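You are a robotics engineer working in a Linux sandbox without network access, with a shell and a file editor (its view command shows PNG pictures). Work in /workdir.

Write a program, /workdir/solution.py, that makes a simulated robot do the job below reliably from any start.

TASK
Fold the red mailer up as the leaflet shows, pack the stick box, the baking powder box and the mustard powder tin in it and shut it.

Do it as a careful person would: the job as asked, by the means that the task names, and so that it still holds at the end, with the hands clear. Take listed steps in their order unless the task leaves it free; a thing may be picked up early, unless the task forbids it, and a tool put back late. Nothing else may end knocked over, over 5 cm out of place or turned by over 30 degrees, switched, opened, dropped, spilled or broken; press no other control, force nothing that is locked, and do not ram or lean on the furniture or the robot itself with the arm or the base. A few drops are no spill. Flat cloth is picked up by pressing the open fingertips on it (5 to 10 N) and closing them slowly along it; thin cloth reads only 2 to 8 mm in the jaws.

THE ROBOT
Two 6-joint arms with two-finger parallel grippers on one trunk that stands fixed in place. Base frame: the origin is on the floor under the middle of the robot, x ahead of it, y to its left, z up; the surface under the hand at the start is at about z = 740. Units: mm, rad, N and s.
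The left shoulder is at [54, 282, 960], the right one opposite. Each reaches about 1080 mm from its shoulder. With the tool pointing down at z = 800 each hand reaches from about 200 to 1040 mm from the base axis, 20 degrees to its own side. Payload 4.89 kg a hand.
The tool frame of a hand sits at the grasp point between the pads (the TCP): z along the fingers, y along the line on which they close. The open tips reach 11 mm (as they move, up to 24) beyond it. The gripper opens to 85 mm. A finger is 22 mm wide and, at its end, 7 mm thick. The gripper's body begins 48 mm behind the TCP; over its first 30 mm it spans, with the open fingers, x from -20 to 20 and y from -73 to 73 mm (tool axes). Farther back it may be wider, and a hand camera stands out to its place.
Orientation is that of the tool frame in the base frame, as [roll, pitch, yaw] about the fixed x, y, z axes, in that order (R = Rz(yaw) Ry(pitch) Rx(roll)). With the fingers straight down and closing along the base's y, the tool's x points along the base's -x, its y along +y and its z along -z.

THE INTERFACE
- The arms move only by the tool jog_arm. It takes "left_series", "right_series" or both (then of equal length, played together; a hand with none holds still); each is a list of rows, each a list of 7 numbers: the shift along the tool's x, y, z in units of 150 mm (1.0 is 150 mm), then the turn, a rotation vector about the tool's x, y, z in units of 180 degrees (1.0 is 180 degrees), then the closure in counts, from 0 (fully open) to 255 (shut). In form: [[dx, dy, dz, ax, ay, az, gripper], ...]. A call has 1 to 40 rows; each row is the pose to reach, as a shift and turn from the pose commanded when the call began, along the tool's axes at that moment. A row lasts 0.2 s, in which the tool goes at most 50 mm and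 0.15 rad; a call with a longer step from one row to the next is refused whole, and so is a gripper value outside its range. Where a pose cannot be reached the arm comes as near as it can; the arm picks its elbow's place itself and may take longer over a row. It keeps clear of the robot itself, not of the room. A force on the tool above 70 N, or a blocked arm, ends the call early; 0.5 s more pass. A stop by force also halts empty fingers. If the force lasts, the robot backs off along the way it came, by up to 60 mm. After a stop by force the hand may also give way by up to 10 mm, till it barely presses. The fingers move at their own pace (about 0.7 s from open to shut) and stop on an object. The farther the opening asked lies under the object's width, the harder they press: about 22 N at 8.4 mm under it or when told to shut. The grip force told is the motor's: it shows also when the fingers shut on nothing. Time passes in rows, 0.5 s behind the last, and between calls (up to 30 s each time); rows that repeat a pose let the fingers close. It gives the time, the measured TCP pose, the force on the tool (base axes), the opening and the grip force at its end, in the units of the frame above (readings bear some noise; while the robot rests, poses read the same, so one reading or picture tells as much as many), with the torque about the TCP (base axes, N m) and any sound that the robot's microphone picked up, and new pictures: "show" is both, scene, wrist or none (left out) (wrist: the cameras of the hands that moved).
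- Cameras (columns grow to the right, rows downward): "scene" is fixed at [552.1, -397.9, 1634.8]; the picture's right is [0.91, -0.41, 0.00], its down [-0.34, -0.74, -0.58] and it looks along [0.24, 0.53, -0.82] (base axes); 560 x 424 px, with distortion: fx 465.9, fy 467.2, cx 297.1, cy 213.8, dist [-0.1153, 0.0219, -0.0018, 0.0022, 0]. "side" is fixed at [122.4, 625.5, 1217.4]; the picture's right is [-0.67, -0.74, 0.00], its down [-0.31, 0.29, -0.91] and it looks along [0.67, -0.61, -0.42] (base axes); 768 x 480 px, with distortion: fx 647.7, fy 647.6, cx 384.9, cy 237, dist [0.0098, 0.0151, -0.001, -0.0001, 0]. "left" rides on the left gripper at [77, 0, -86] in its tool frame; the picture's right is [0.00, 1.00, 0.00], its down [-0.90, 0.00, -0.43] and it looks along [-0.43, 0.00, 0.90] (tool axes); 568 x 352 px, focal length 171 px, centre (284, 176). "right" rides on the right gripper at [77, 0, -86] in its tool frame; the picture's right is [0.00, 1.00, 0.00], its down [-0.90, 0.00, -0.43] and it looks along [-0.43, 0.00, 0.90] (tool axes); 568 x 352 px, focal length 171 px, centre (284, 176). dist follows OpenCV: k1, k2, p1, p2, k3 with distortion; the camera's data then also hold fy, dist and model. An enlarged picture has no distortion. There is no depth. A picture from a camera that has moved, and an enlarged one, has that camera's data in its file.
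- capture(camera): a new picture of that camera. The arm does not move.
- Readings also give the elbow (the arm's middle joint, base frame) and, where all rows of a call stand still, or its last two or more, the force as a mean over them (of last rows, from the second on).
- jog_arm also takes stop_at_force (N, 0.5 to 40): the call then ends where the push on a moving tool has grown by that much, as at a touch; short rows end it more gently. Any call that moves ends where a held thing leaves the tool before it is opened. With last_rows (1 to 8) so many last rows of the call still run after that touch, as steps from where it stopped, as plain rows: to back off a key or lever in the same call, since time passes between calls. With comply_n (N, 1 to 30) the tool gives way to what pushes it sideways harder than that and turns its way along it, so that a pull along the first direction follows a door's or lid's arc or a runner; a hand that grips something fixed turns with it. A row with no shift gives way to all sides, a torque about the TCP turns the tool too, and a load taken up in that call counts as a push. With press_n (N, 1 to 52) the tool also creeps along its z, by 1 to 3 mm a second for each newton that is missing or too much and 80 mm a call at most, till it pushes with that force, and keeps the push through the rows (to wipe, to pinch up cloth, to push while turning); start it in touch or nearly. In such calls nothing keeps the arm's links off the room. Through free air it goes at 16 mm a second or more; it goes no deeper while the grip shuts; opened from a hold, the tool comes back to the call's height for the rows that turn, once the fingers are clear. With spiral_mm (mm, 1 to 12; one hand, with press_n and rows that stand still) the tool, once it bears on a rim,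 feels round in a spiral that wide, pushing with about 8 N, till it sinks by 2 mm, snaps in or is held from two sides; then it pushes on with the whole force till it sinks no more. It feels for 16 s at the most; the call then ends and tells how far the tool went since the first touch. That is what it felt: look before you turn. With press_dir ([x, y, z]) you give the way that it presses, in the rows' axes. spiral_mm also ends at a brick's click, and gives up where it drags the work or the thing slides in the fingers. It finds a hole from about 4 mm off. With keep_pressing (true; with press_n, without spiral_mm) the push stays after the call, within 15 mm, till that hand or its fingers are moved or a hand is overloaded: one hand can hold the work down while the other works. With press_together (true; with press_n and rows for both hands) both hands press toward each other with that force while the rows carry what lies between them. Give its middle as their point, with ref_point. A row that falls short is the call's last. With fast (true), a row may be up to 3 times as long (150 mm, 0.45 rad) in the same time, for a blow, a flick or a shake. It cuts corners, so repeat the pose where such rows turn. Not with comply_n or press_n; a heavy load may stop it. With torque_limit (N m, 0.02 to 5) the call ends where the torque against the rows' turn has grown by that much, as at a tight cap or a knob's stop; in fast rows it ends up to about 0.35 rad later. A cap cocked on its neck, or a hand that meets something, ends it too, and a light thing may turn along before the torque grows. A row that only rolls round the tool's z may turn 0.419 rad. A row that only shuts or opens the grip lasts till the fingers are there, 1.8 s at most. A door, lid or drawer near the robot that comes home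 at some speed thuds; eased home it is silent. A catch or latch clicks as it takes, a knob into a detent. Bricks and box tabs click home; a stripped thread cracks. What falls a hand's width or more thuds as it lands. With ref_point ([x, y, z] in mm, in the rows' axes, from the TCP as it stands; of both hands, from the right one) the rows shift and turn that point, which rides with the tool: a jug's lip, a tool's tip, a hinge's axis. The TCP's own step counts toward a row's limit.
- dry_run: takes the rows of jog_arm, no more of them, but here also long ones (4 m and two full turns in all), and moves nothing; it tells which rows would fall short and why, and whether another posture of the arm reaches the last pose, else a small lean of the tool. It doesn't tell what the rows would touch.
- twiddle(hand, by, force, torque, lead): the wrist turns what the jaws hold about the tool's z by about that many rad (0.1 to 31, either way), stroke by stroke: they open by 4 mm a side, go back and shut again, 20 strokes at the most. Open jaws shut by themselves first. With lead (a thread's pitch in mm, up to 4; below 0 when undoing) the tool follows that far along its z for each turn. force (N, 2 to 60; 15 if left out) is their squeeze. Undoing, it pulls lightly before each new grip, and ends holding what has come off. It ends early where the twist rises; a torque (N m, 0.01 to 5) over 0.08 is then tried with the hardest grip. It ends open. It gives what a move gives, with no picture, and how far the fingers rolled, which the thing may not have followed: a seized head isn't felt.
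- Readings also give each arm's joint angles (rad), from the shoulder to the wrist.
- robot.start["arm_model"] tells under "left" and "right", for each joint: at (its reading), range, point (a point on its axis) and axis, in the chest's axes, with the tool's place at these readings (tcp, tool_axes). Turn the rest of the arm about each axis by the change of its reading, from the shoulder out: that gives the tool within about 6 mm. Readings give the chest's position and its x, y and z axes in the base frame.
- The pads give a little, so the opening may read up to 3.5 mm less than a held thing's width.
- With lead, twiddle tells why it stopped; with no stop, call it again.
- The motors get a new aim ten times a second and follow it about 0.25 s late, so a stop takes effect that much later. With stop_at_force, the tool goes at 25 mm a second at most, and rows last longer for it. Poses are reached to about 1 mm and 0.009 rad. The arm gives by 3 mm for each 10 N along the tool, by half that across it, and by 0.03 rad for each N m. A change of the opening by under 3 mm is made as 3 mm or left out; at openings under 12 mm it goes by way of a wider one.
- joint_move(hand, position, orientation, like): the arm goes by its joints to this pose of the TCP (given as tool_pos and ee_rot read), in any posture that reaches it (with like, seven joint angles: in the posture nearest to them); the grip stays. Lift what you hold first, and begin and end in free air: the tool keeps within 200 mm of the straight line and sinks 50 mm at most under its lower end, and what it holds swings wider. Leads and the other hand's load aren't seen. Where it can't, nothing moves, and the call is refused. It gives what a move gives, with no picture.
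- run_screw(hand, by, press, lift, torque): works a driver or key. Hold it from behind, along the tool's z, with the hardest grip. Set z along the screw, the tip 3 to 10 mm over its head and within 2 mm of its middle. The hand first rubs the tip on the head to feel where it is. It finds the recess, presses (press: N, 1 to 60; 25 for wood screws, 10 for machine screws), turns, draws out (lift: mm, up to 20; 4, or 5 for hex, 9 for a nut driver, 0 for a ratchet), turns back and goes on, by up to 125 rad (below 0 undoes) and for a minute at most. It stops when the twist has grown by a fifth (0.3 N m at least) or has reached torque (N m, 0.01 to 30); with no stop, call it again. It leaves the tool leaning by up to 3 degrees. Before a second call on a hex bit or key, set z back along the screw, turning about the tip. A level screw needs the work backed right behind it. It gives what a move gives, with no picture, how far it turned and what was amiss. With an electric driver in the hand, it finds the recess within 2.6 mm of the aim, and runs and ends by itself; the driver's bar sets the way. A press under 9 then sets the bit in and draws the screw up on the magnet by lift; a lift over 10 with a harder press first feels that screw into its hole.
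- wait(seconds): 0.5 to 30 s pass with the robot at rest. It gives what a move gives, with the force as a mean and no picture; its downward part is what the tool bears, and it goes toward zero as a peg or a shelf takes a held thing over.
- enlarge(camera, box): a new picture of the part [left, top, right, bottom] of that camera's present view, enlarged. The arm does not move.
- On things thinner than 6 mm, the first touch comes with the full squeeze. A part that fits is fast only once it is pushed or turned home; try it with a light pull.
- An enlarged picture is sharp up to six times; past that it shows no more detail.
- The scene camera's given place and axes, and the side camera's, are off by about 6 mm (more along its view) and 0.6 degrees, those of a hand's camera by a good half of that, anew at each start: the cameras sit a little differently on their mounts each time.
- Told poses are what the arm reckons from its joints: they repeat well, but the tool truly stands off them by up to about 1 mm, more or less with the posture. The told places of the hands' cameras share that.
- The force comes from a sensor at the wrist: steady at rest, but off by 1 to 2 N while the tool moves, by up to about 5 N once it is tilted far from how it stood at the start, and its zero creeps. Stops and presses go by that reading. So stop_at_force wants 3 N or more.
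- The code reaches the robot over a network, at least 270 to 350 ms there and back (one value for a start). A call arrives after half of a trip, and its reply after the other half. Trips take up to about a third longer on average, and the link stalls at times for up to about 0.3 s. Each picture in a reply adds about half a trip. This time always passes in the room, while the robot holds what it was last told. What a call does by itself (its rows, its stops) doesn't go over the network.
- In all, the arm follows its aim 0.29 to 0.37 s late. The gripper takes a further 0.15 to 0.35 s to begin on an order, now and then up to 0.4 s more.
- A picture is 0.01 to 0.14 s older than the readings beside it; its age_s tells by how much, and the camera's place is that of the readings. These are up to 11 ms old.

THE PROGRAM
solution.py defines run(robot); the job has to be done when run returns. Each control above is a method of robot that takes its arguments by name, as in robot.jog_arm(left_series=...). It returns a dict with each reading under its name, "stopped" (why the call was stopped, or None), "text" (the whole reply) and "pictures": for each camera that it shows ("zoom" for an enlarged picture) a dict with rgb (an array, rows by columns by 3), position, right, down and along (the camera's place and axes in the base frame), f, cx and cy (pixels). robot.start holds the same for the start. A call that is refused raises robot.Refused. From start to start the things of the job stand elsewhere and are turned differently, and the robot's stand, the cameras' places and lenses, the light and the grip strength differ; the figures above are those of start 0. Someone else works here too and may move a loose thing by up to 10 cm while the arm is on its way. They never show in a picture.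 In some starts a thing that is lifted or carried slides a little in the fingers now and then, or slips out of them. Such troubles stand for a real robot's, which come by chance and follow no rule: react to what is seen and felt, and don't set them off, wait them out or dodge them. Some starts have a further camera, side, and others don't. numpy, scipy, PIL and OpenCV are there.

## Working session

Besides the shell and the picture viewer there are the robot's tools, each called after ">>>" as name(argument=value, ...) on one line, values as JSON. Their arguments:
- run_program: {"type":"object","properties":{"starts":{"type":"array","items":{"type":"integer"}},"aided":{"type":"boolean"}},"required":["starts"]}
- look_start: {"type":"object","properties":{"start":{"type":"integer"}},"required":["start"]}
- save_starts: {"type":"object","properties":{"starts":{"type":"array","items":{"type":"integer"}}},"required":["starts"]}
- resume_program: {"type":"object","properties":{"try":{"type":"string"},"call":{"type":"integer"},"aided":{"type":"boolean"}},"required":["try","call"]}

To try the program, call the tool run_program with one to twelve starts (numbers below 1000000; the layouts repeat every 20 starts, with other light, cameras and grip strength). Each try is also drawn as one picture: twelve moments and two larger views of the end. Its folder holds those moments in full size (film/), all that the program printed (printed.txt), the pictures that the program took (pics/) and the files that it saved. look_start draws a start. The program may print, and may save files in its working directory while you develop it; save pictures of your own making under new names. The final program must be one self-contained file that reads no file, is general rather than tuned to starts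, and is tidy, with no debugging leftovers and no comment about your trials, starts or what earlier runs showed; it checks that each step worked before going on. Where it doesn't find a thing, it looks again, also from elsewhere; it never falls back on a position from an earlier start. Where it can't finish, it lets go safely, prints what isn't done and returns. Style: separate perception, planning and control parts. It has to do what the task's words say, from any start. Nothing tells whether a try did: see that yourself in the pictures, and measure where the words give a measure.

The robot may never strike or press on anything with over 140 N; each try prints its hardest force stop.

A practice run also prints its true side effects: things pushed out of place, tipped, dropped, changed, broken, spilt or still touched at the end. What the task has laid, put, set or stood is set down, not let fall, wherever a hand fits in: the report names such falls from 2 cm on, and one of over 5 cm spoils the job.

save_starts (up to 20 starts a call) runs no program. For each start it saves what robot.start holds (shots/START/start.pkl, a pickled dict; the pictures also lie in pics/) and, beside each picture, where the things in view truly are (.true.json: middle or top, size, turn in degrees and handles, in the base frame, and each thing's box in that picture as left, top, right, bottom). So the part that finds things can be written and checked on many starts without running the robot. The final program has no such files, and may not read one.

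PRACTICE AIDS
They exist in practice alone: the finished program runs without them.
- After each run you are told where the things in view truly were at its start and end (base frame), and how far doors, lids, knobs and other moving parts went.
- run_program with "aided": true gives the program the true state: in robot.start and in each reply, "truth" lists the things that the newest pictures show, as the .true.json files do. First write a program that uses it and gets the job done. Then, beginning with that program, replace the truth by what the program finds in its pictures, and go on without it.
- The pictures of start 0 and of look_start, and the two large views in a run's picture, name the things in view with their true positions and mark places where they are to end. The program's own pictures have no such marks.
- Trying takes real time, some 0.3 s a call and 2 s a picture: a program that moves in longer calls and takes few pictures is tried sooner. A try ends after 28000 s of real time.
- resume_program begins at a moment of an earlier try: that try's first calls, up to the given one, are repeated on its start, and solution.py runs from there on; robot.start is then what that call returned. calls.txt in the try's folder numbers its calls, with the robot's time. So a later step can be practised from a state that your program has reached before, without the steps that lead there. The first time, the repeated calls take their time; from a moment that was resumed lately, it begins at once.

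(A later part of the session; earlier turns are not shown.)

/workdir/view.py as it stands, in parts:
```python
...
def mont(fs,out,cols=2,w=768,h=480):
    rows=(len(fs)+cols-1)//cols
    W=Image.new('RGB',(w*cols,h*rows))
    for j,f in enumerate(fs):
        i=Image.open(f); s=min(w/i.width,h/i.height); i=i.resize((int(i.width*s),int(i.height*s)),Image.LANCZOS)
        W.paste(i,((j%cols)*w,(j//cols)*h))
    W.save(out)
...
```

>>> run_program(starts=[110,111,112,113,114,115,116,117,118,119])

```text
start 110: the program ran to its end; ended at 1095 s after 420 calls; force stops 0; side effects: none; picture: runs/107_start110/film.png
truly, at the start (base frame, mm): red mailer middle [683.0, -107.0, 741.0], turned -67.0 degrees; stick box middle [745.0, 204.0, 749.0], turned 34.0 degrees; red mailer inside top [687.0, -106.0, 743.0], turned -67.0 degrees; baking powder box middle [738.0, -502.0, 749.0], turned 108.0 degrees; mustard powder tin middle [885.0, -354.0, 749.0], turned -176.0 degrees; red mailer left inner wall middle [604.0, 82.0, 741.0], turned to 0.0 degrees (shut 90.0, open 0.0); red mailer left wall top middle [618.0, 48.0, 741.0], turned to 0.0 degrees (shut 90.0, open 0.0); red mailer left outer wall middle [632.0, 14.0, 741.0], turned to -0.0 degrees (shut 90.0, open 0.0); red mailer left back ear middle [718.0, 38.0, 741.0], turned to 0.0 degrees (shut 90.0, open 0.0); red mailer left front ear middle [555.0, -31.0, 741.0], turned to -0.0 degrees (shut 90.0, open 0.0); red mailer left lid wing middle [804.0, 65.0, 741.0], turned to 0.0 degrees (shut 90.0, open 0.0); red mailer right front ear middle [647.0, -252.0, 741.0], turned to -0.0 degrees (shut 90.0, open 0.0); red mailer back wall middle [766.0, -73.0, 741.0], turned to -0.0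 degrees (shut 90.0, open 0.0); red mailer front wall middle [600.0, -142.0, 741.0], turned to 0.0 degrees (shut 90.0, open 0.0); red mailer lid middle [848.0, -39.0, 741.0], turned to -0.0 degrees (shut 90.0, open 0.0); red mailer right inner wall middle [762.0, -297.0, 741.0], turned to 0.0 degrees (shut 90.0, open 0.0)
truly, at the end (base frame, mm): red mailer middle [607.0, -1.0, 741.0], turned -89.0 degrees; stick box middle [638.0, -5.0, 752.0], turned -89.0 degrees; red mailer inside top [611.0, -1.0, 743.0], turned -89.0 degrees; baking powder box middle [586.0, -45.0, 752.0], turned 89.0 degrees; mustard powder tin middle [586.0, 38.0, 752.0], turned -157.0 degrees
truly, parts that move: red mailer left inner wall turns from 90 (shut) to 0 (open) degrees: 0 at the start, 0 to 137.2 on the way, 90 at the end; red mailer left wall top turns from 90 (shut) to 0 (open) degrees: 0 at the start, -2.2 to 94 on the way, 89.4 at the end; red mailer left outer wall turns from 90 (shut) to 0 (open) degrees: -0 at the start, -0 to 90.5 on the way, 89.6 at the end; red mailer left back ear turns from 90 (shut) to 0 (open) degrees: 0 at the start, -15.8 to 158.7 on the way, 89.5 at the end; red mailer left front ear turns from 90 (shut) to 0 (open) degrees: -0 at the start, -11.7 to 165.1 on the way, 89.5 at the end; red mailer left lid wing turns from 90 (shut) to 0 (open) degrees: 0 at the start, -1.9 to 166.2 on the way, 89.1 at the end; red mailer right front ear turns from 90 (shut) to 0 (open) degrees: -0 at the start, -11.9 to 162.1 on the way, 89.5 at the end; red mailer back wall turns from 90 (shut) to 0 (open) degrees: -0 at the start, -0.1 to 147.2 on the way, 91.1 at the end
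The mailer is folded, packed and shut.

start 111: the program ran to its end; ended at 1074 s after 425 calls; force stops 2, the hardest at 70 N; side effects: none; picture: runs/107_start111/film.png
truly, at the start (base frame, mm): red mailer middle [641.0, -108.0, 741.0], turned 22.0 degrees; stick box middle [614.0, 343.0, 749.0], turned -33.0 degrees; red mailer inside top [640.0, -104.0, 743.0], turned 22.0 degrees; baking powder box middle [683.0, -405.0, 749.0], turned -168.0 degrees; mustard powder tin middle [684.0, -307.0, 749.0], turned 41.0 degrees; red mailer tuck flap middle [544.0, 137.0, 741.0], turned to -0.0 degrees (shut 90.0, open 0.0); red mailer right lid wing middle [679.0, 99.0, 741.0], turned to 0.0 degrees (shut 90.0, open 0.0); red mailer lid middle [575.0, 58.0, 741.0], turned to -0.0 degrees (shut 90.0, open 0.0); red mailer right back ear middle [720.0, 19.0, 741.0], turned to 0.0 degrees (shut 90.0, open 0.0); red mailer back wall middle [608.0, -24.0, 741.0], turned to -0.0 degrees (shut 90.0, open 0.0); red mailer left lid wing middle [471.0, 16.0, 741.0], turned to 0.0 degrees (shut 90.0, open 0.0); red mailer left front ear middle [562.0, -235.0, 741.0], turned to -0.0 degrees (shut 90.0, open 0.0); red mailer left back ear middle [497.0, -70.0, 741.0], turned to 0.0 degrees (shut 90.0, open 0.0); red mailer front wall middle [674.0, -191.0, 741.0], turned to 0.0 degrees (shut 90.0, open 0.0); red mailer right outer wall middle [764.0, -59.0, 741.0], turned to -0.0 degrees (shut 90.0, open 0.0); red mailer right wall top middle [798.0, -46.0, 741.0], turned to 0.0 degrees (shut 90.0, open 0.0)
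truly, at the end (base frame, mm): red mailer middle [577.0, -2.0, 741.0], turned -93.0 degrees; stick box middle [610.0, -8.0, 752.0], turned -93.0 degrees; red mailer inside top [581.0, -3.0, 743.0], turned -93.0 degrees; baking powder box middle [557.0, -43.0, 752.0], turned -94.0 degrees; mustard powder tin middle [560.0, 40.0, 752.0], turned 52.0 degrees
truly, parts that move: red mailer tuck flap turns from 90 (shut) to 0 (open) degrees: -0 at the start, -0 to 117.4 on the way, 88.3 at the end; red mailer right lid wing turns from 90 (shut) to 0 (open) degrees: 0 at the start, -1.8 to 168.9 on the way, 89.1 at the end; red mailer lid turns from 90 (shut) to 0 (open) degrees: -0 at the start, -35.4 to 91.4 on the way, 91.3 at the end; red mailer right back ear turns from 90 (shut) to 0 (open) degrees: 0 at the start, -15.3 to 156.1 on the way, 89.5 at the end; red mailer back wall turns from 90 (shut) to 0 (open) degrees: -0 at the start, -0.1 to 147.2 on the way, 91.1 at the end; red mailer left lid wing turns from 90 (shut) to 0 (open) degrees: 0 at the start, -0.1 to 169.8 on the way, 89.1 at the end; red mailer left front ear turns from 90 (shut) to 0 (open) degrees: -0 at the start, -11.8 to 159.7 on the way, 89.5 at the end; red mailer left back ear turns from 90 (shut) to 0 (open) degrees: 0 at the start, -15.3 to 160.5 on the way, 89.5 at the end
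The mailer is folded, packed and shut.

start 112: the program ran to its end; ended at 1083 s after 421 calls; force stops 0; side effects: none; picture: runs/107_start112/film.png
truly, at the start (base frame, mm): red mailer middle [656.0, 76.0, 741.0], turned -56.0 degrees; stick box middle [678.0, 383.0, 749.0], turned 174.0 degrees; red mailer inside top [659.0, 79.0, 743.0], turned -56.0 degrees; baking powder box middle [615.0, -249.0, 749.0], turned 87.0 degrees; mustard powder tin middle [546.0, -409.0, 749.0], turned -151.0 degrees; red mailer left wall top middle [562.0, 217.0, 741.0], turned to 0.0 degrees (shut 90.0, open 0.0); red mailer left inner wall middle [542.0, 247.0, 741.0], turned to 0.0 degrees (shut 90.0, open 0.0); red mailer left outer wall middle [582.0, 186.0, 741.0], turned to -0.0 degrees (shut 90.0, open 0.0); red mailer left back ear middle [663.0, 226.0, 741.0], turned to 0.0 degrees (shut 90.0, open 0.0); red mailer right front ear middle [648.0, -73.0, 741.0], turned to -0.0 degrees (shut 90.0, open 0.0); red mailer left lid wing middle [742.0, 268.0, 741.0], turned to 0.0 degrees (shut 90.0, open 0.0); red mailer left front ear middle [515.0, 127.0, 741.0], turned to -0.0 degrees (shut 90.0, open 0.0); red mailer back wall middle [731.0, 126.0, 741.0], turned to -0.0 degrees (shut 90.0, open 0.0); red mailer front wall middle [581.0, 27.0, 741.0], turned to 0.0 degrees (shut 90.0, open 0.0); red mailer lid middle [804.0, 175.0, 741.0], turned to -0.0 degrees (shut 90.0, open 0.0); red mailer right outer wall middle [729.0, -33.0, 741.0], turned to -0.0 degrees (shut 90.0, open 0.0)
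truly, at the end (base frame, mm): red mailer middle [599.0, -8.0, 741.0], turned -90.0 degrees; stick box middle [630.0, -12.0, 752.0], turned 90.0 degrees; red mailer inside top [603.0, -8.0, 743.0], turned -90.0 degrees; baking powder box middle [579.0, -53.0, 752.0], turned 88.0 degrees; mustard powder tin middle [577.0, 31.0, 752.0], turned -124.0 degrees
truly, parts that move: red mailer left wall top turns from 90 (shut) to 0 (open) degrees: 0 at the start, -2.2 to 93.9 on the way, 88.7 at the end; red mailer left inner wall turns from 90 (shut) to 0 (open) degrees: 0 at the start, 0 to 136.5 on the way, 90.7 at the end; red mailer left outer wall turns from 90 (shut) to 0 (open) degrees: -0 at the start, -0 to 91.7 on the way, 89.6 at the end; red mailer left back ear turns from 90 (shut) to 0 (open) degrees: 0 at the start, -15.3 to 159.7 on the way, 89.5 at the end; red mailer right front ear turns from 90 (shut) to 0 (open) degrees: -0 at the start, -11.8 to 162.6 on the way, 89.5 at the end; red mailer left lid wing turns from 90 (shut) to 0 (open) degrees: 0 at the start, 0 to 168.9 on the way, 89.1 at the end; red mailer left front ear turns from 90 (shut) to 0 (open) degrees: -0 at the start, -11.9 to 160.7 on the way, 89.5 at the end; red mailer back wall turns from 90 (shut) to 0 (open) degrees: -0 at the start, -0.1 to 147 on the way, 91.1 at the end
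The mailer is folded, packed and shut.

start 113: the program ran to its end; ended at 1124 s after 428 calls; force stops 0; side effects: none; picture: runs/107_start113/film.png
truly, at the start (base frame, mm): red mailer middle [641.0, 133.0, 741.0], turned -107.0 degrees; stick box middle [873.0, 434.0, 749.0], turned -10.0 degrees; red mailer inside top [645.0, 132.0, 743.0], turned -107.0 degrees; baking powder box middle [778.0, -130.0, 749.0], turned -101.0 degrees; mustard powder tin middle [647.0, -250.0, 749.0], turned 103.0 degrees; red mailer right inner wall middle [581.0, -63.0, 741.0], turned to 0.0 degrees (shut 90.0, open 0.0); red mailer right wall top middle [592.0, -29.0, 741.0], turned to 0.0 degrees (shut 90.0, open 0.0); red mailer left front ear middle [591.0, 273.0, 741.0], turned to -0.0 degrees (shut 90.0, open 0.0); red mailer right outer wall middle [603.0, 7.0, 741.0], turned to -0.0 degrees (shut 90.0, open 0.0); red mailer front wall middle [555.0, 159.0, 741.0], turned to 0.0 degrees (shut 90.0, open 0.0); red mailer left outer wall middle [679.0, 259.0, 741.0], turned to -0.0 degrees (shut 90.0, open 0.0); red mailer right front ear middle [521.0, 44.0, 741.0], turned to -0.0 degrees (shut 90.0, open 0.0); red mailer left wall top middle [690.0, 294.0, 741.0], turned to 0.0 degrees (shut 90.0, open 0.0); red mailer right back ear middle [691.0, -8.0, 741.0], turned to 0.0 degrees (shut 90.0, open 0.0); red mailer left inner wall middle [701.0, 329.0, 741.0], turned to 0.0 degrees (shut 90.0, open 0.0); red mailer left back ear middle [761.0, 222.0, 741.0], turned to 0.0 degrees (shut 90.0, open 0.0)
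truly, at the end (base frame, mm): red mailer middle [604.0, -2.0, 741.0], turned -88.0 degrees; stick box middle [633.0, -4.0, 752.0], turned 92.0 degrees; red mailer inside top [608.0, -2.0, 743.0], turned -88.0 degrees; baking powder box middle [585.0, -49.0, 752.0], turned -89.0 degrees; mustard powder tin middle [581.0, 35.0, 752.0], turned 97.0 degrees
truly, parts that move: red mailer right inner wall turns from 90 (shut) to 0 (open) degrees: 0 at the start, 0 to 136.6 on the way, 88.5 at the end; red mailer right wall top turns from 90 (shut) to 0 (open) degrees: 0 at the start, -2.2 to 93.9 on the way, 90.9 at the end; red mailer left front ear turns from 90 (shut) to 0 (open) degrees: -0 at the start, -11.9 to 163.8 on the way, 89.5 at the end; red mailer right outer wall turns from 90 (shut) to 0 (open) degrees: -0 at the start, -0 to 91.2 on the way, 89.6 at the end; red mailer front wall turns from 90 (shut) to 0 (open) degrees: 0 at the start, 0 to 144.3 on the way, 89.3 at the end; red mailer left outer wall turns from 90 (shut) to 0 (open) degrees: -0 at the start, -0.1 to 90.5 on the way, 89.6 at the end; red mailer right front ear turns from 90 (shut) to 0 (open) degrees: -0 at the start, -12.1 to 160.2 on the way, 89.5 at the end; red mailer left wall top turns from 90 (shut) to 0 (open) degrees: 0 at the start, -2.2 to 94.3 on the way, 89.8 at the end
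The mailer is folded, packed and shut.

start 114: the program ran to its end; ended at 1154 s after 431 calls; force stops 1, the hardest at 70 N; side effects: none; picture: runs/107_start114/film.png
truly, at the start (base frame, mm): red mailer middle [797.0, -51.0, 741.0], turned 106.0 degrees; stick box middle [818.0, 357.0, 749.0], turned 171.0 degrees; red mailer inside top [794.0, -52.0, 743.0], turned 106.0 degrees; baking powder box middle [817.0, -434.0, 749.0], turned 171.0 degrees; mustard powder tin middle [697.0, -380.0, 749.0], turned 0.0 degrees; red mailer right inner wall middle [742.0, 146.0, 741.0], turned to 0.0 degrees (shut 90.0, open 0.0); red mailer right wall top middle [752.0, 112.0, 741.0], turned to 0.0 degrees (shut 90.0, open 0.0); red mailer right outer wall middle [762.0, 76.0, 741.0], turned to -0.0 degrees (shut 90.0, open 0.0); red mailer right back ear middle [680.0, 41.0, 741.0], turned to 0.0 degrees (shut 90.0, open 0.0); red mailer right front ear middle [850.0, 88.0, 741.0], turned to -0.0 degrees (shut 90.0, open 0.0); red mailer left lid wing middle [656.0, -207.0, 741.0], turned to 0.0 degrees (shut 90.0, open 0.0); red mailer right lid wing middle [595.0, 8.0, 741.0], turned to 0.0 degrees (shut 90.0, open 0.0); red mailer tuck flap middle [544.0, -122.0, 741.0], turned to -0.0 degrees (shut 90.0, open 0.0); red mailer lid middle [626.0, -99.0, 741.0], turned to -0.0 degrees (shut 90.0, open 0.0); red mailer left back ear middle [745.0, -191.0, 741.0], turned to 0.0 degrees (shut 90.0, open 0.0); red mailer back wall middle [711.0, -75.0, 741.0], turned to -0.0 degrees (shut 90.0, open 0.0)
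truly, at the end (base frame, mm): red mailer middle [655.0, 5.0, 741.0], turned -85.0 degrees; stick box middle [686.0, 3.0, 752.0], turned 94.0 degrees; red mailer inside top [659.0, 5.0, 743.0], turned -85.0 degrees; baking powder box middle [636.0, -43.0, 752.0], turned -87.0 degrees; mustard powder tin middle [630.0, 41.0, 752.0], turned 23.0 degrees
truly, parts that move: red mailer right inner wall turns from 90 (shut) to 0 (open) degrees: 0 at the start, 0 to 136.1 on the way, 88.7 at the end; red mailer right wall top turns from 90 (shut) to 0 (open) degrees: 0 at the start, -2.1 to 94.3 on the way, 90.7 at the end; red mailer right outer wall turns from 90 (shut) to 0 (open) degrees: -0 at the start, -0 to 90.5 on the way, 89.6 at the end; red mailer right back ear turns from 90 (shut) to 0 (open) degrees: 0 at the start, -14.7 to 160.8 on the way, 89.5 at the end; red mailer right front ear turns from 90 (shut) to 0 (open) degrees: -0 at the start, -11.4 to 160.2 on the way, 89.5 at the end; red mailer left lid wing turns from 90 (shut) to 0 (open) degrees: 0 at the start, -2.2 to 168.9 on the way, 89.1 at the end; red mailer right lid wing turns from 90 (shut) to 0 (open) degrees: 0 at the start, -2.3 to 171.9 on the way, 90.1 at the end; red mailer tuck flap turns from 90 (shut) to 0 (open) degrees: -0 at the start, -0 to 121 on the way, 88.3 at the end
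raise the front and back wall: a flap didn't come up
The mailer is folded, packed and shut.

start 115: the program ran to its end; ended at 1115 s after 437 calls; force stops 1, the hardest at 70 N; side effects: none; picture: runs/107_start115/film.png
truly, at the start (base frame, mm): red mailer middle [640.0, 49.0, 741.0], turned -150.0 degrees; stick box middle [516.0, 310.0, 749.0], turned -1.0 degrees; red mailer inside top [642.0, 45.0, 743.0], turned -150.0 degrees; baking powder box middle [680.0, -304.0, 749.0], turned 22.0 degrees; mustard powder tin middle [498.0, -374.0, 749.0], turned -41.0 degrees; red mailer right lid wing middle [632.0, -162.0, 741.0], turned to 0.0 degrees (shut 90.0, open 0.0); red mailer left front ear middle [700.0, 186.0, 741.0], turned to -0.0 degrees (shut 90.0, open 0.0); red mailer right back ear middle [580.0, -88.0, 741.0], turned to 0.0 degrees (shut 90.0, open 0.0); red mailer front wall middle [595.0, 127.0, 741.0], turned to 0.0 degrees (shut 90.0, open 0.0); red mailer left outer wall middle [754.0, 115.0, 741.0], turned to -0.0 degrees (shut 90.0, open 0.0); red mailer left wall top middle [786.0, 133.0, 741.0], turned to 0.0 degrees (shut 90.0, open 0.0); red mailer right inner wall middle [462.0, -53.0, 741.0], turned to 0.0 degrees (shut 90.0, open 0.0); red mailer left inner wall middle [818.0, 151.0, 741.0], turned to 0.0 degrees (shut 90.0, open 0.0); red mailer tuck flap middle [771.0, -179.0, 741.0], turned to -0.0 degrees (shut 90.0, open 0.0); red mailer right wall top middle [494.0, -35.0, 741.0], turned to 0.0 degrees (shut 90.0, open 0.0); red mailer lid middle [729.0, -106.0, 741.0], turned to -0.0 degrees (shut 90.0, open 0.0)
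truly, at the end (base frame, mm): red mailer middle [571.0, -3.0, 741.0], turned -92.0 degrees; stick box middle [600.0, -9.0, 752.0], turned -92.0 degrees; red mailer inside top [575.0, -3.0, 743.0], turned -92.0 degrees; baking powder box middle [549.0, -45.0, 752.0], turned 86.0 degrees; mustard powder tin middle [552.0, 37.0, 752.0], turned -36.0 degrees
truly, parts that move: red mailer right lid wing turns from 90 (shut) to 0 (open) degrees: 0 at the start, -2 to 172 on the way, 90.1 at the end; red mailer left front ear turns from 90 (shut) to 0 (open) degrees: -0 at the start, -12.4 to 160.5 on the way, 89.5 at the end; red mailer right back ear turns from 90 (shut) to 0 (open) degrees: 0 at the start, -16.3 to 162.2 on the way, 89.5 at the end; red mailer front wall turns from 90 (shut) to 0 (open) degrees: 0 at the start, 0 to 144.7 on the way, 89.2 at the end; red mailer left outer wall turns from 90 (shut) to 0 (open) degrees: -0 at the start, -0 to 90.5 on the way, 89.6 at the end; red mailer left wall top turns from 90 (shut) to 0 (open) degrees: 0 at the start, -2.2 to 94 on the way, 89.6 at the end; red mailer right inner wall turns from 90 (shut) to 0 (open) degrees: 0 at the start, 0 to 135.9 on the way, 87.5 at the end; red mailer left inner wall turns from 90 (shut) to 0 (open) degrees: 0 at the start, 0 to 137.2 on the way, 89.8 at the end
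The mailer is folded, packed and shut.

start 116: the program ran to its end; ended at 1153 s after 457 calls; force stops 1, the hardest at 70 N; side effects: none; picture: runs/107_start116/film.png
truly, at the start (base frame, mm): red mailer middle [536.0, 28.0, 741.0], turned -26.0 degrees; stick box middle [472.0, 356.0, 749.0], turned -137.0 degrees; red mailer inside top [538.0, 31.0, 743.0], turned -26.0 degrees; baking powder box middle [531.0, -299.0, 749.0], turned 120.0 degrees; mustard powder tin middle [674.0, -203.0, 749.0], turned -157.0 degrees; red mailer left lid wing middle [516.0, 237.0, 741.0], turned to 0.0 degrees (shut 90.0, open 0.0); red mailer left back ear middle [468.0, 160.0, 741.0], turned to 0.0 degrees (shut 90.0, open 0.0); red mailer lid middle [616.0, 187.0, 741.0], turned to -0.0 degrees (shut 90.0, open 0.0); red mailer back wall middle [577.0, 108.0, 741.0], turned to -0.0 degrees (shut 90.0, open 0.0); red mailer tuck flap middle [654.0, 263.0, 741.0], turned to -0.0 degrees (shut 90.0, open 0.0); red mailer left outer wall middle [418.0, 86.0, 741.0], turned to -0.0 degrees (shut 90.0, open 0.0); red mailer right front ear middle [604.0, -105.0, 741.0], turned to -0.0 degrees (shut 90.0, open 0.0); red mailer left wall top middle [385.0, 103.0, 741.0], turned to -0.0 degrees (shut 90.0, open 0.0); red mailer left inner wall middle [353.0, 119.0, 741.0], turned to -0.0 degrees (shut 90.0, open 0.0); red mailer right inner wall middle [720.0, -64.0, 741.0], turned to 0.0 degrees (shut 90.0, open 0.0); red mailer right lid wing middle [716.0, 138.0, 741.0], turned to 0.0 degrees (shut 90.0, open 0.0)
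truly, at the end (base frame, mm): red mailer middle [511.0, 5.0, 741.0], turned -85.0 degrees; stick box middle [544.0, 5.0, 752.0], turned 95.0 degrees; red mailer inside top [515.0, 5.0, 743.0], turned -85.0 degrees; baking powder box middle [496.0, -41.0, 752.0], turned -86.0 degrees; mustard powder tin middle [490.0, 44.0, 752.0], turned -128.0 degrees
truly, parts that move: red mailer left lid wing turns from 90 (shut) to 0 (open) degrees: 0 at the start, -1.7 to 169.1 on the way, 89.1 at the end; red mailer left back ear turns from 90 (shut) to 0 (open) degrees: 0 at the start, -16 to 160.3 on the way, 89.5 at the end; red mailer lid turns from 90 (shut) to 0 (open) degrees: -0 at the start, -35 to 91.4 on the way, 91.4 at the end; red mailer back wall turns from 90 (shut) to 0 (open) degrees: -0 at the start, -0.1 to 147.1 on the way, 91 at the end; red mailer tuck flap turns from 90 (shut) to 0 (open) degrees: -0 at the start, -0 to 117.6 on the way, 88.2 at the end; red mailer left outer wall turns from 90 (shut) to 0 (open) degrees: -0 at the start, -0 to 90.5 on the way, 89.6 at the end; red mailer right front ear turns from 90 (shut) to 0 (open) degrees: -0 at the start, -11.6 to 162.6 on the way, 89.5 at the end; red mailer left wall top turns from 90 (shut) to 0 (open) degrees: -0 at the start, -2.2 to 94 on the way, 89.2 at the end
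fold the side walls: stopped in row 14 (left hand): the force on the tool passed its limit at 70 N (the readings are from after the stop); the commanded pose is now the measured one
The mailer is folded, packed and shut.

start 117: the program ran to its end; ended at 1165 s after 435 calls; force stops 0; side effects: none; picture: runs/107_start117/film.png
truly, at the start (base frame, mm): red mailer middle [648.0, 9.0, 741.0], turned -127.0 degrees; stick box middle [555.0, 238.0, 749.0], turned 11.0 degrees; red mailer inside top [652.0, 7.0, 743.0], turned -127.0 degrees; baking powder box middle [686.0, -300.0, 749.0], turned 20.0 degrees; mustard powder tin middle [723.0, -454.0, 749.0], turned 4.0 degrees; red mailer left front ear middle [651.0, 159.0, 741.0], turned to -0.0 degrees (shut 90.0, open 0.0); red mailer left outer wall middle [729.0, 114.0, 741.0], turned to -0.0 degrees (shut 90.0, open 0.0); red mailer left wall top middle [751.0, 144.0, 741.0], turned to 0.0 degrees (shut 90.0, open 0.0); red mailer front wall middle [577.0, 64.0, 741.0], turned to 0.0 degrees (shut 90.0, open 0.0); red mailer left inner wall middle [773.0, 172.0, 741.0], turned to 0.0 degrees (shut 90.0, open 0.0); red mailer left back ear middle [792.0, 51.0, 741.0], turned to 0.0 degrees (shut 90.0, open 0.0); red mailer right lid wing middle [722.0, -188.0, 741.0], turned to 0.0 degrees (shut 90.0, open 0.0); red mailer back wall middle [720.0, -45.0, 741.0], turned to -0.0 degrees (shut 90.0, open 0.0); red mailer right front ear middle [505.0, -32.0, 741.0], turned to -0.0 degrees (shut 90.0, open 0.0); red mailer right back ear middle [646.0, -140.0, 741.0], turned to 0.0 degrees (shut 90.0, open 0.0); red mailer right outer wall middle [568.0, -96.0, 741.0], turned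 to -0.0 degrees (shut 90.0, open 0.0)
truly, at the end (base frame, mm): red mailer middle [596.0, -6.0, 741.0], turned -92.0 degrees; stick box middle [626.0, -11.0, 752.0], turned -92.0 degrees; red mailer inside top [600.0, -6.0, 743.0], turned -92.0 degrees; baking powder box middle [575.0, -52.0, 752.0], turned 87.0 degrees; mustard powder tin middle [577.0, 34.0, 752.0], turned 10.0 degrees
truly, parts that move: red mailer left front ear turns from 90 (shut) to 0 (open) degrees: -0 at the start, -11.6 to 163.1 on the way, 89.5 at the end; red mailer left outer wall turns from 90 (shut) to 0 (open) degrees: -0 at the start, -0 to 90.8 on the way, 89.6 at the end; red mailer left wall top turns from 90 (shut) to 0 (open) degrees: 0 at the start, -2.1 to 93.9 on the way, 88.8 at the end; red mailer front wall turns from 90 (shut) to 0 (open) degrees: 0 at the start, 0 to 144.1 on the way, 89.3 at the end; red mailer left inner wall turns from 90 (shut) to 0 (open) degrees: 0 at the start, 0 to 136.9 on the way, 90.6 at the end; red mailer left back ear turns from 90 (shut) to 0 (open) degrees: 0 at the start, -15.5 to 159.4 on the way, 89.5 at the end; red mailer right lid wing turns from 90 (shut) to 0 (open) degrees: 0 at the start, -1.9 to 169.3 on the way, 89.5 at the end; red mailer back wall turns from 90 (shut) to 0 (open) degrees: -0 at the start, -0.1 to 146.8 on the way, 91.1 at the end
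The mailer is folded, packed and shut.

start 118: the program ran to its end; ended at 1174 s after 451 calls; force stops 0; side effects: none; picture: runs/107_start118/film.png
truly, at the start (base frame, mm): red mailer middle [585.0, -131.0, 741.0], turned -66.0 degrees; stick box middle [708.0, 265.0, 749.0], turned 134.0 degrees; red mailer inside top [589.0, -129.0, 743.0], turned -66.0 degrees; baking powder box middle [799.0, -275.0, 749.0], turned -85.0 degrees; mustard powder tin middle [551.0, -361.0, 749.0], turned -28.0 degrees; red mailer right front ear middle [552.0, -276.0, 741.0], turned to -0.0 degrees (shut 90.0, open 0.0); red mailer right wall top middle [653.0, -285.0, 741.0], turned to 0.0 degrees (shut 90.0, open 0.0); red mailer right outer wall middle [638.0, -252.0, 741.0], turned to -0.0 degrees (shut 90.0, open 0.0); red mailer right inner wall middle [668.0, -319.0, 741.0], turned to 0.0 degrees (shut 90.0, open 0.0); red mailer left inner wall middle [503.0, 57.0, 741.0], turned to 0.0 degrees (shut 90.0, open 0.0); red mailer left wall top middle [517.0, 24.0, 741.0], turned to 0.0 degrees (shut 90.0, open 0.0); red mailer front wall middle [503.0, -167.0, 741.0], turned to 0.0 degrees (shut 90.0, open 0.0); red mailer left back ear middle [618.0, 15.0, 741.0], turned to 0.0 degrees (shut 90.0, open 0.0); red mailer left outer wall middle [532.0, -10.0, 741.0], turned to -0.0 degrees (shut 90.0, open 0.0); red mailer left lid wing middle [704.0, 43.0, 741.0], turned to 0.0 degrees (shut 90.0, open 0.0); red mailer left front ear middle [456.0, -57.0, 741.0], turned to -0.0 degrees (shut 90.0, open 0.0)
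truly, at the end (base frame, mm): red mailer middle [601.0, -4.0, 741.0], turned -93.0 degrees; stick box middle [634.0, -11.0, 752.0], turned 87.0 degrees; red mailer inside top [605.0, -4.0, 743.0], turned -93.0 degrees; baking powder box middle [580.0, -48.0, 752.0], turned 86.0 degrees; mustard powder tin middle [585.0, 37.0, 752.0], turned -68.0 degrees
truly, parts that move: red mailer right front ear turns from 90 (shut) to 0 (open) degrees: -0 at the start, -12.1 to 164.4 on the way, 89.5 at the end; red mailer right wall top turns from 90 (shut) to 0 (open) degrees: 0 at the start, -2.2 to 94.3 on the way, 91.2 at the end; red mailer right outer wall turns from 90 (shut) to 0 (open) degrees: -0 at the start, -0 to 90.4 on the way, 89.6 at the end; red mailer right inner wall turns from 90 (shut) to 0 (open) degrees: 0 at the start, 0 to 136.4 on the way, 88.2 at the end; red mailer left inner wall turns from 90 (shut) to 0 (open) degrees: 0 at the start, 0 to 136.2 on the way, 90.3 at the end; red mailer left wall top turns from 90 (shut) to 0 (open) degrees: 0 at the start, -2.2 to 93.9 on the way, 89.1 at the end; red mailer front wall turns from 90 (shut) to 0 (open) degrees: 0 at the start, 0 to 144.4 on the way, 89.3 at the end; red mailer left back ear turns from 90 (shut) to 0 (open) degrees: 0 at the start, -16 to 159.5 on the way, 89.5 at the end
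draw the blank to the middle: the fingers missed the raised flap
The mailer is folded, packed and shut.

start 119: the program ran to its end; ended at 1181 s after 448 calls; force stops 0; side effects: none; picture: runs/107_start119/film.png
truly, at the start (base frame, mm): red mailer middle [694.0, -46.0, 741.0], turned -107.0 degrees; stick box middle [621.0, 217.0, 749.0], turned -93.0 degrees; red mailer inside top [697.0, -47.0, 743.0], turned -107.0 degrees; baking powder box middle [783.0, -430.0, 749.0], turned -148.0 degrees; mustard powder tin middle [821.0, -322.0, 749.0], turned -178.0 degrees; red mailer left front ear middle [645.0, 95.0, 741.0], turned to -0.0 degrees (shut 90.0, open 0.0); red mailer right inner wall middle [633.0, -241.0, 741.0], turned to 0.0 degrees (shut 90.0, open 0.0); red mailer right wall top middle [643.0, -207.0, 741.0], turned to 0.0 degrees (shut 90.0, open 0.0); red mailer front wall middle [608.0, -19.0, 741.0], turned to 0.0 degrees (shut 90.0, open 0.0); red mailer left wall top middle [744.0, 116.0, 741.0], turned to 0.0 degrees (shut 90.0, open 0.0); red mailer left outer wall middle [733.0, 80.0, 741.0], turned to -0.0 degrees (shut 90.0, open 0.0); red mailer left inner wall middle [755.0, 150.0, 741.0], turned to 0.0 degrees (shut 90.0, open 0.0); red mailer right front ear middle [573.0, -134.0, 741.0], turned to -0.0 degrees (shut 90.0, open 0.0); red mailer right outer wall middle [654.0, -172.0, 741.0], turned to -0.0 degrees (shut 90.0, open 0.0); red mailer right back ear middle [743.0, -187.0, 741.0], turned to 0.0 degrees (shut 90.0, open 0.0); red mailer left back ear middle [814.0, 43.0, 741.0], turned to 0.0 degrees (shut 90.0, open 0.0)
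truly, at the end (base frame, mm): red mailer middle [642.0, -7.0, 741.0], turned -92.0 degrees; stick box middle [672.0, -13.0, 752.0], turned -92.0 degrees; red mailer inside top [646.0, -7.0, 743.0], turned -92.0 degrees; baking powder box middle [620.0, -50.0, 752.0], turned -94.0 degrees; mustard powder tin middle [625.0, 34.0, 752.0], turned -171.0 degrees
truly, parts that move: red mailer left front ear turns from 90 (shut) to 0 (open) degrees: -0 at the start, -12 to 162.2 on the way, 89.5 at the end; red mailer right inner wall turns from 90 (shut) to 0 (open) degrees: 0 at the start, -0.4 to 136 on the way, 88.3 at the end; red mailer right wall top turns from 90 (shut) to 0 (open) degrees: 0 at the start, -2.3 to 94.3 on the way, 91.1 at the end; red mailer front wall turns from 90 (shut) to 0 (open) degrees: 0 at the start, 0 to 144.4 on the way, 89.3 at the end; red mailer left wall top turns from 90 (shut) to 0 (open) degrees: 0 at the start, -2.1 to 93.9 on the way, 89.5 at the end; red mailer left outer wall turns from 90 (shut) to 0 (open) degrees: -0 at the start, -0 to 90.5 on the way, 89.6 at the end; red mailer left inner wall turns from 90 (shut) to 0 (open) degrees: 0 at the start, 0 to 136.5 on the way, 89.9 at the end; red mailer right front ear turns from 90 (shut) to 0 (open) degrees: -0 at the start, -11.8 to 163.7 on the way, 89.5 at the end
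pack the things: the mustard powder tin slipped in the fingers
The mailer is folded, packed and shut.
```

```bash
cd /workdir; ls runs/107_start110 runs/107_start110/film; cat view.py
```

```text
runs/107_start110:
calls.txt
film
film.png
pics
printed.txt
solution.py

runs/107_start110/film:
00_0s.png
01_39s.png
02_85s.png
03_125s.png
04_178s.png
05_250s.png
06_353s.png
07_493s.png
08_686s.png
09_804s.png
10_950s.png
11_1095s.png
import sys,glob
from PIL import Image
def mont(fs,out,cols=2,w=768,h=480):
    rows=(len(fs)+cols-1)//cols
    W=Image.new('RGB',(w*cols,h*rows))
    for j,f in enumerate(fs):
        i=Image.open(f); s=min(w/i.width,h/i.height); i=i.resize((int(i.width*s),int(i.height*s)),Image.LANCZOS)
        W.paste(i,((j%cols)*w,(j//cols)*h))
    W.save(out)
if __name__=='__main__':
    fs=sorted(glob.glob(sys.argv[1])); cols=int(sys.argv[2]); w=int(sys.argv[3])
    if len(sys.argv)>4: fs=eval('fs['+sys.argv[4]+']') if ':' in sys.argv[4] else [fs[int(k)] for k in sys.argv[4].split(',')]
    print(len(fs),[f.split('/')[-1] for f in fs]); i=Image.open(fs[0]); mont(fs,'/tmp/v.png',cols,w,int(w*i.height/i.width))
```

View /workdir/runs/107_start116/film.png

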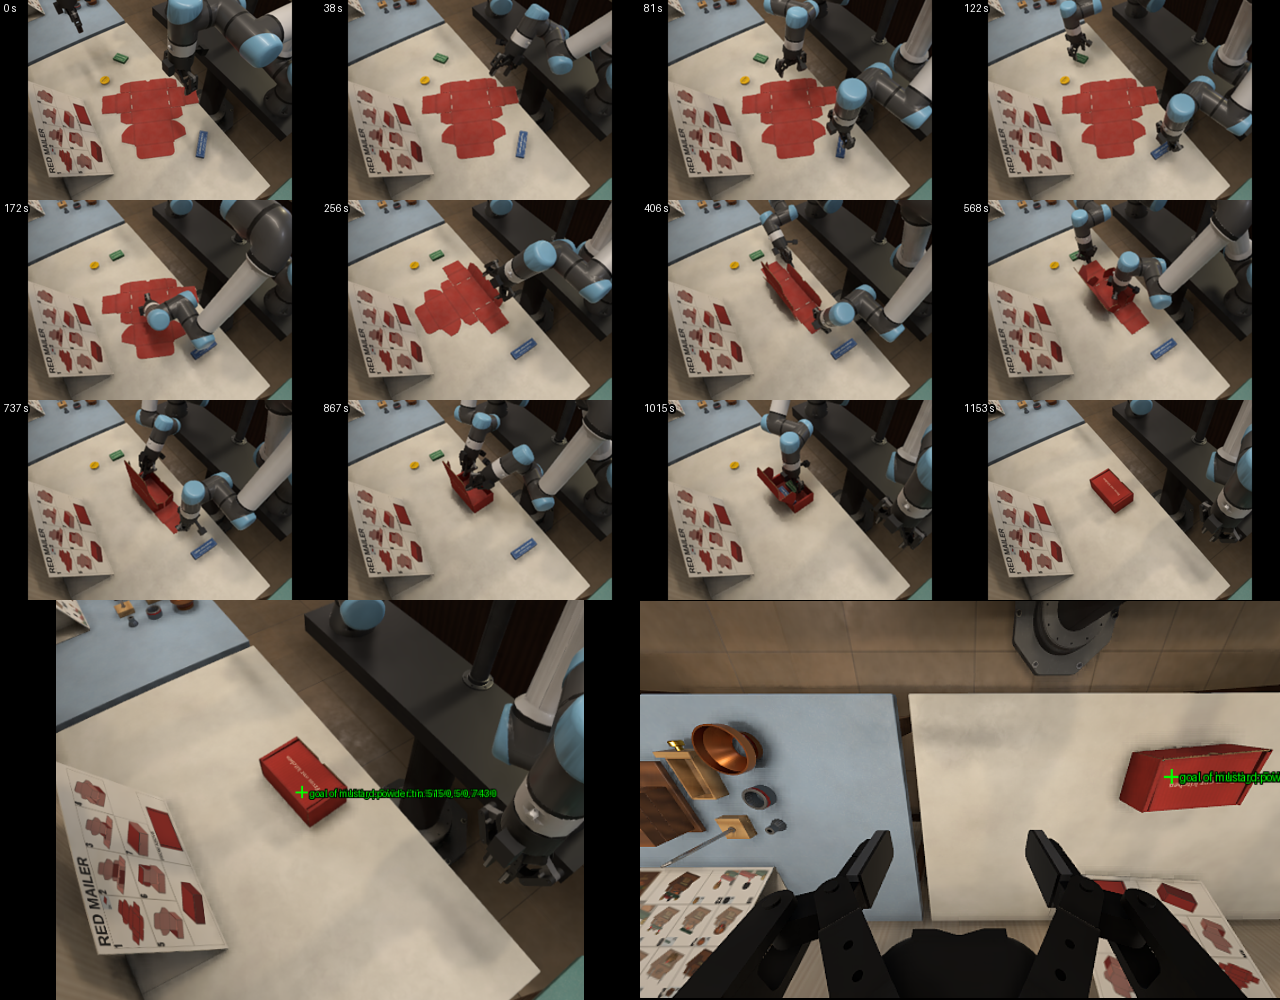

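```bash
cd /workdir && python3 - <<'EOF'
import glob
from view import mont
fs=[sorted(glob.glob(r+'/pics/*.png'))[-1] for r in sorted(glob.glob('runs/107_*'))]
print(fs); mont(fs,'/tmp/v.png',3,500,310)
EOF
```

```text
['runs/107_start110/pics/475_zoom.png', 'runs/107_start111/pics/479_zoom.png', 'runs/107_start112/pics/475_zoom.png', 'runs/107_start113/pics/483_zoom.png', 'runs/107_start114/pics/484_zoom.png', 'runs/107_start115/pics/492_zoom.png', 'runs/107_start116/pics/513_zoom.png', 'runs/107_start117/pics/491_zoom.png', 'runs/107_start118/pics/507_zoom.png', 'runs/107_start119/pics/503_zoom.png']
```

View /tmp/v.png

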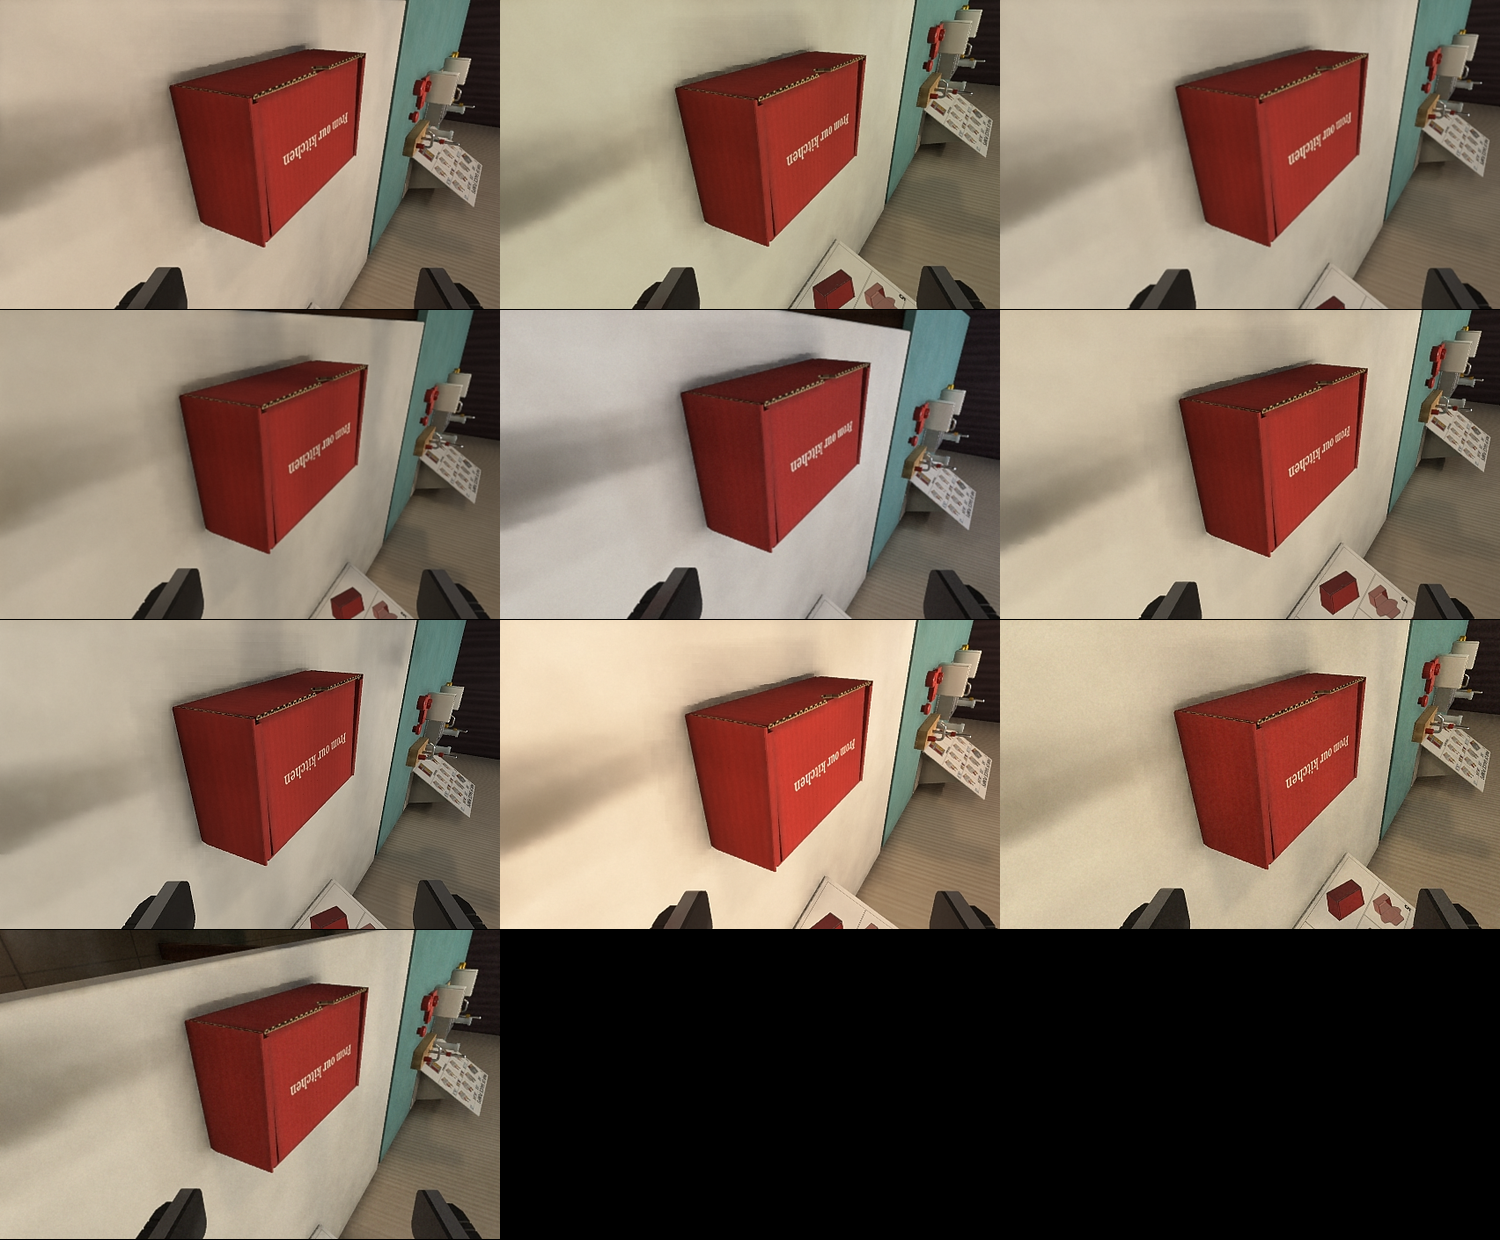

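```bash
cd /workdir && grep -n -v -E "^[0-9]+ [0-9.]+ s (jog_arm|enlarge)$" runs/107_start116/calls.txt | head; cat probe.py; awk '{printf "%s:%s:%s ", $1,$2,substr($4,1,1)}' runs/107_start116/calls.txt | cut -d' ' -f185-320; ls runs/107_start116/pics | tr '\n' ' '
```

```text
import numpy as np
from scipy.spatial.transform import Rotation
def run(robot):
    np.set_printoptions(precision=1,suppress=True)
    T={}
    for cam in ('scene','left','right'):
        r=robot.capture(camera=cam)
        T.update({t['name'].replace('red mailer ',''):t for t in r['truth']})
    m=T['red mailer']; R=Rotation.from_euler('z',m['yaw'],degrees=True).as_matrix(); o=np.r_[m['centre'][:2],740]
    print(m['centre'],m['yaw'],m['tilt'],{k:round(t['now'],1) for k,t in T.items() if 'now' in t})
    s=robot.start
    for h in ('left','right'):
        print(h,(np.array(s[h+'_tool_pos'])-o)@R,np.array(s[h+'_wrist_force'])@R,s[h+'_gripper_width'])
    robot.enlarge(camera='right',box=[150,150,420,320])
185:470.6:j 186:472.9:j 187:478.6:j 188:481.6:j 189:483.3:j 190:486.2:j 191:486.5:e 192:490.2:j 193:492.0:j 194:494.5:j 195:496.4:j 196:497.7:j 197:499.0:j 198:502.0:j 199:502.2:e 200:507.6:j 201:508.9:j 202:511.4:j 203:513.1:j 204:514.9:j 205:521.8:j 206:523.9:j 207:527.3:j 208:529.5:j 209:531.0:j 210:532.3:j 211:533.6:j 212:538.2:j 213:543.6:j 214:543.9:e 215:549.4:j 216:550.9:j 217:553.4:j 218:555.3:j 219:558.2:j 220:558.5:e 221:563.8:j 222:565.1:j 223:567.7:j 224:569.4:j 225:571.2:j 226:578.1:j 227:580.4:j 228:589.1:j 229:593.7:j 230:598.3:j 231:598.6:e 232:602.2:j 233:603.7:j 234:605.7:j 235:611.9:j 236:613.6:j 237:615.5:j 238:616.8:j 239:619.7:j 240:620.0:e 241:624.0:j 242:626.3:j 243:630.5:j 244:631.8:j 245:633.3:j 246:636.2:j 247:636.6:e 248:641.8:j 249:642.9:j 250:645.1:j 251:646.6:j 252:648.9:j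 253:650.4:j 254:651.7:j 255:653.2:j 256:654.6:j 257:656.2:j 258:657.5:j 259:659.6:j 260:662.9:j 261:664.6:j 262:666.3:j 263:667.4:j 264:669.3:j 265:671.0:j 266:672.4:j 267:674.3:j 268:675.8:j 269:677.5:j 270:679.7:j 271:681.8:j 272:684.9:j 273:686.0:j 274:689.7:j 275:691.9:j 276:694.9:j 277:695.2:e 278:699.9:j 279:701.6:j 280:703.3:j 281:709.0:j 282:709.3:e 283:713.0:j 284:714.7:j 285:720.5:j 286:723.6:j 287:725.0:j 288:727.9:j 289:728.2:e 290:733.5:j 291:734.8:j 292:737.4:j 293:739.1:j 294:740.8:j 295:747.8:j 296:749.9:j 297:758.6:j 298:762.3:j 299:766.9:j 300:767.1:e 301:770.8:j 302:772.3:j 303:774.2:j 304:780.5:j 305:782.2:j 306:784.1:j 307:785.4:j 308:788.4:j 309:788.7:e 310:794.0:j 311:794.3:e 312:799.9:j 313:802.2:j 314:806.4:j 315:809.8:j 316:810.9:j 317:813.0:j 318:814.8:j 319:816.3:j 320:818.0:j
000_left.json 000_left.png 000_right.json 000_right.png 000_scene.json 000_scene.png 000_side.json 000_side.png 002_zoom.json 002_zoom.png 003_zoom.json 003_zoom.png 006_zoom.json 006_zoom.png 007_zoom.json 007_zoom.png 011_zoom.json 011_zoom.png 014_zoom.json 014_zoom.png 017_zoom.json 017_zoom.png 019_zoom.json 019_zoom.png 022_zoom.json 022_zoom.png 025_zoom.json 025_zoom.png 027_zoom.json 027_zoom.png 031_zoom.json 031_zoom.png 034_zoom.json 034_zoom.png 037_zoom.json 037_zoom.png 039_zoom.json 039_zoom.png 042_zoom.json 042_zoom.png 044_zoom.json 044_zoom.png 047_zoom.json 047_zoom.png 050_zoom.json 050_zoom.png 053_zoom.json 053_zoom.png 055_zoom.json 055_zoom.png 056_zoom.json 056_zoom.png 059_zoom.json 059_zoom.png 071_zoom.json 071_zoom.png 073_zoom.json 073_zoom.png 085_zoom.json 085_zoom.png 087_zoom.json 087_zoom.png 105_zoom.json 105_zoom.png 120_zoom.json 120_zoom.png 126_zoom.json 126_zoom.png 135_zoom.json 135_zoom.png 142_zoom.json 142_zoom.png 155_zoom.json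 155_zoom.png 162_zoom.json 162_zoom.png 173_zoom.json 173_zoom.png 180_zoom.json 180_zoom.png 188_zoom.json 188_zoom.png 196_zoom.json 196_zoom.png 210_zoom.json 210_zoom.png 219_zoom.json 219_zoom.png 232_zoom.json 232_zoom.png 240_zoom.json 240_zoom.png 257_zoom.json 257_zoom.png 263_zoom.json 263_zoom.png 276_zoom.json 276_zoom.png 285_zoom.json 285_zoom.png 293_zoom.json 293_zoom.png 324_zoom.json 324_zoom.png 330_zoom.json 330_zoom.png 337_zoom.json 337_zoom.png 349_zoom.json 349_zoom.png 359_zoom.json 359_zoom.png 361_zoom.json 361_zoom.png 379_zoom.json 379_zoom.png 390_zoom.json 390_zoom.png 398_zoom.json 398_zoom.png 405_zoom.json 405_zoom.png 412_zoom.json 412_zoom.png 421_zoom.json 421_zoom.png 425_zoom.json 425_zoom.png 427_zoom.json 427_zoom.png 431_zoom.json 431_zoom.png 439_zoom.json 439_zoom.png 446_zoom.json 446_zoom.png 448_zoom.json 448_zoom.png 450_zoom.json 450_zoom.png 455_zoom.json 455_zoom.png 463_zoom.json 463_zoom.png 470_zoom.json 470_zoom.png 472_zoom.json 472_zoom.png 474_zoom.json 474_zoom.png 479_zoom.json 479_zoom.png 487_zoom.json 487_zoom.png 489_zoom.json 489_zoom.png 491_zoom.json 491_zoom.png 492_zoom.json 492_zoom.png 493_zoom.json 493_zoom.png 498_zoom.json 498_zoom.png 513_zoom.json 513_zoom.png 
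```

```bash
cd /workdir && python3 - <<'EOF'
from view import mont
fs=[f'runs/107_start116/pics/{n}_zoom.png' for n in (196,210,219,232,240,257,263,276,285,293,324,330)]
mont(fs,'/tmp/v.png',3,500,310)
EOF
grep enlarge runs/107_start116/calls.txt | awk '{printf "%s ", $1}'; cat runs/107_start116/pics/210_zoom.json | head -c 600
```

```text
2 3 5 6 9 11 13 15 17 19 21 24 26 28 30 32 34 36 38 40 42 43 45 54 56 65 67 81 93 98 105 111 122 129 138 145 152 159 171 179 191 199 214 220 231 240 247 277 282 289 300 309 311 328 339 346 353 360 368 372 374 378 385 392 394 396 401 408 415 417 419 424 431 433 435 436 437 442 456 {"position": [419.6, -193.7, 1048.8], "right": [-0.0014, 0.8674, 0.4977], "down": [0.7821, -0.3092, 0.541], "along": [0.6231, 0.39, -0.678], "f": 277.3, "cx": 310.0, "cy": 240.1, "age_s": 0.081}
```

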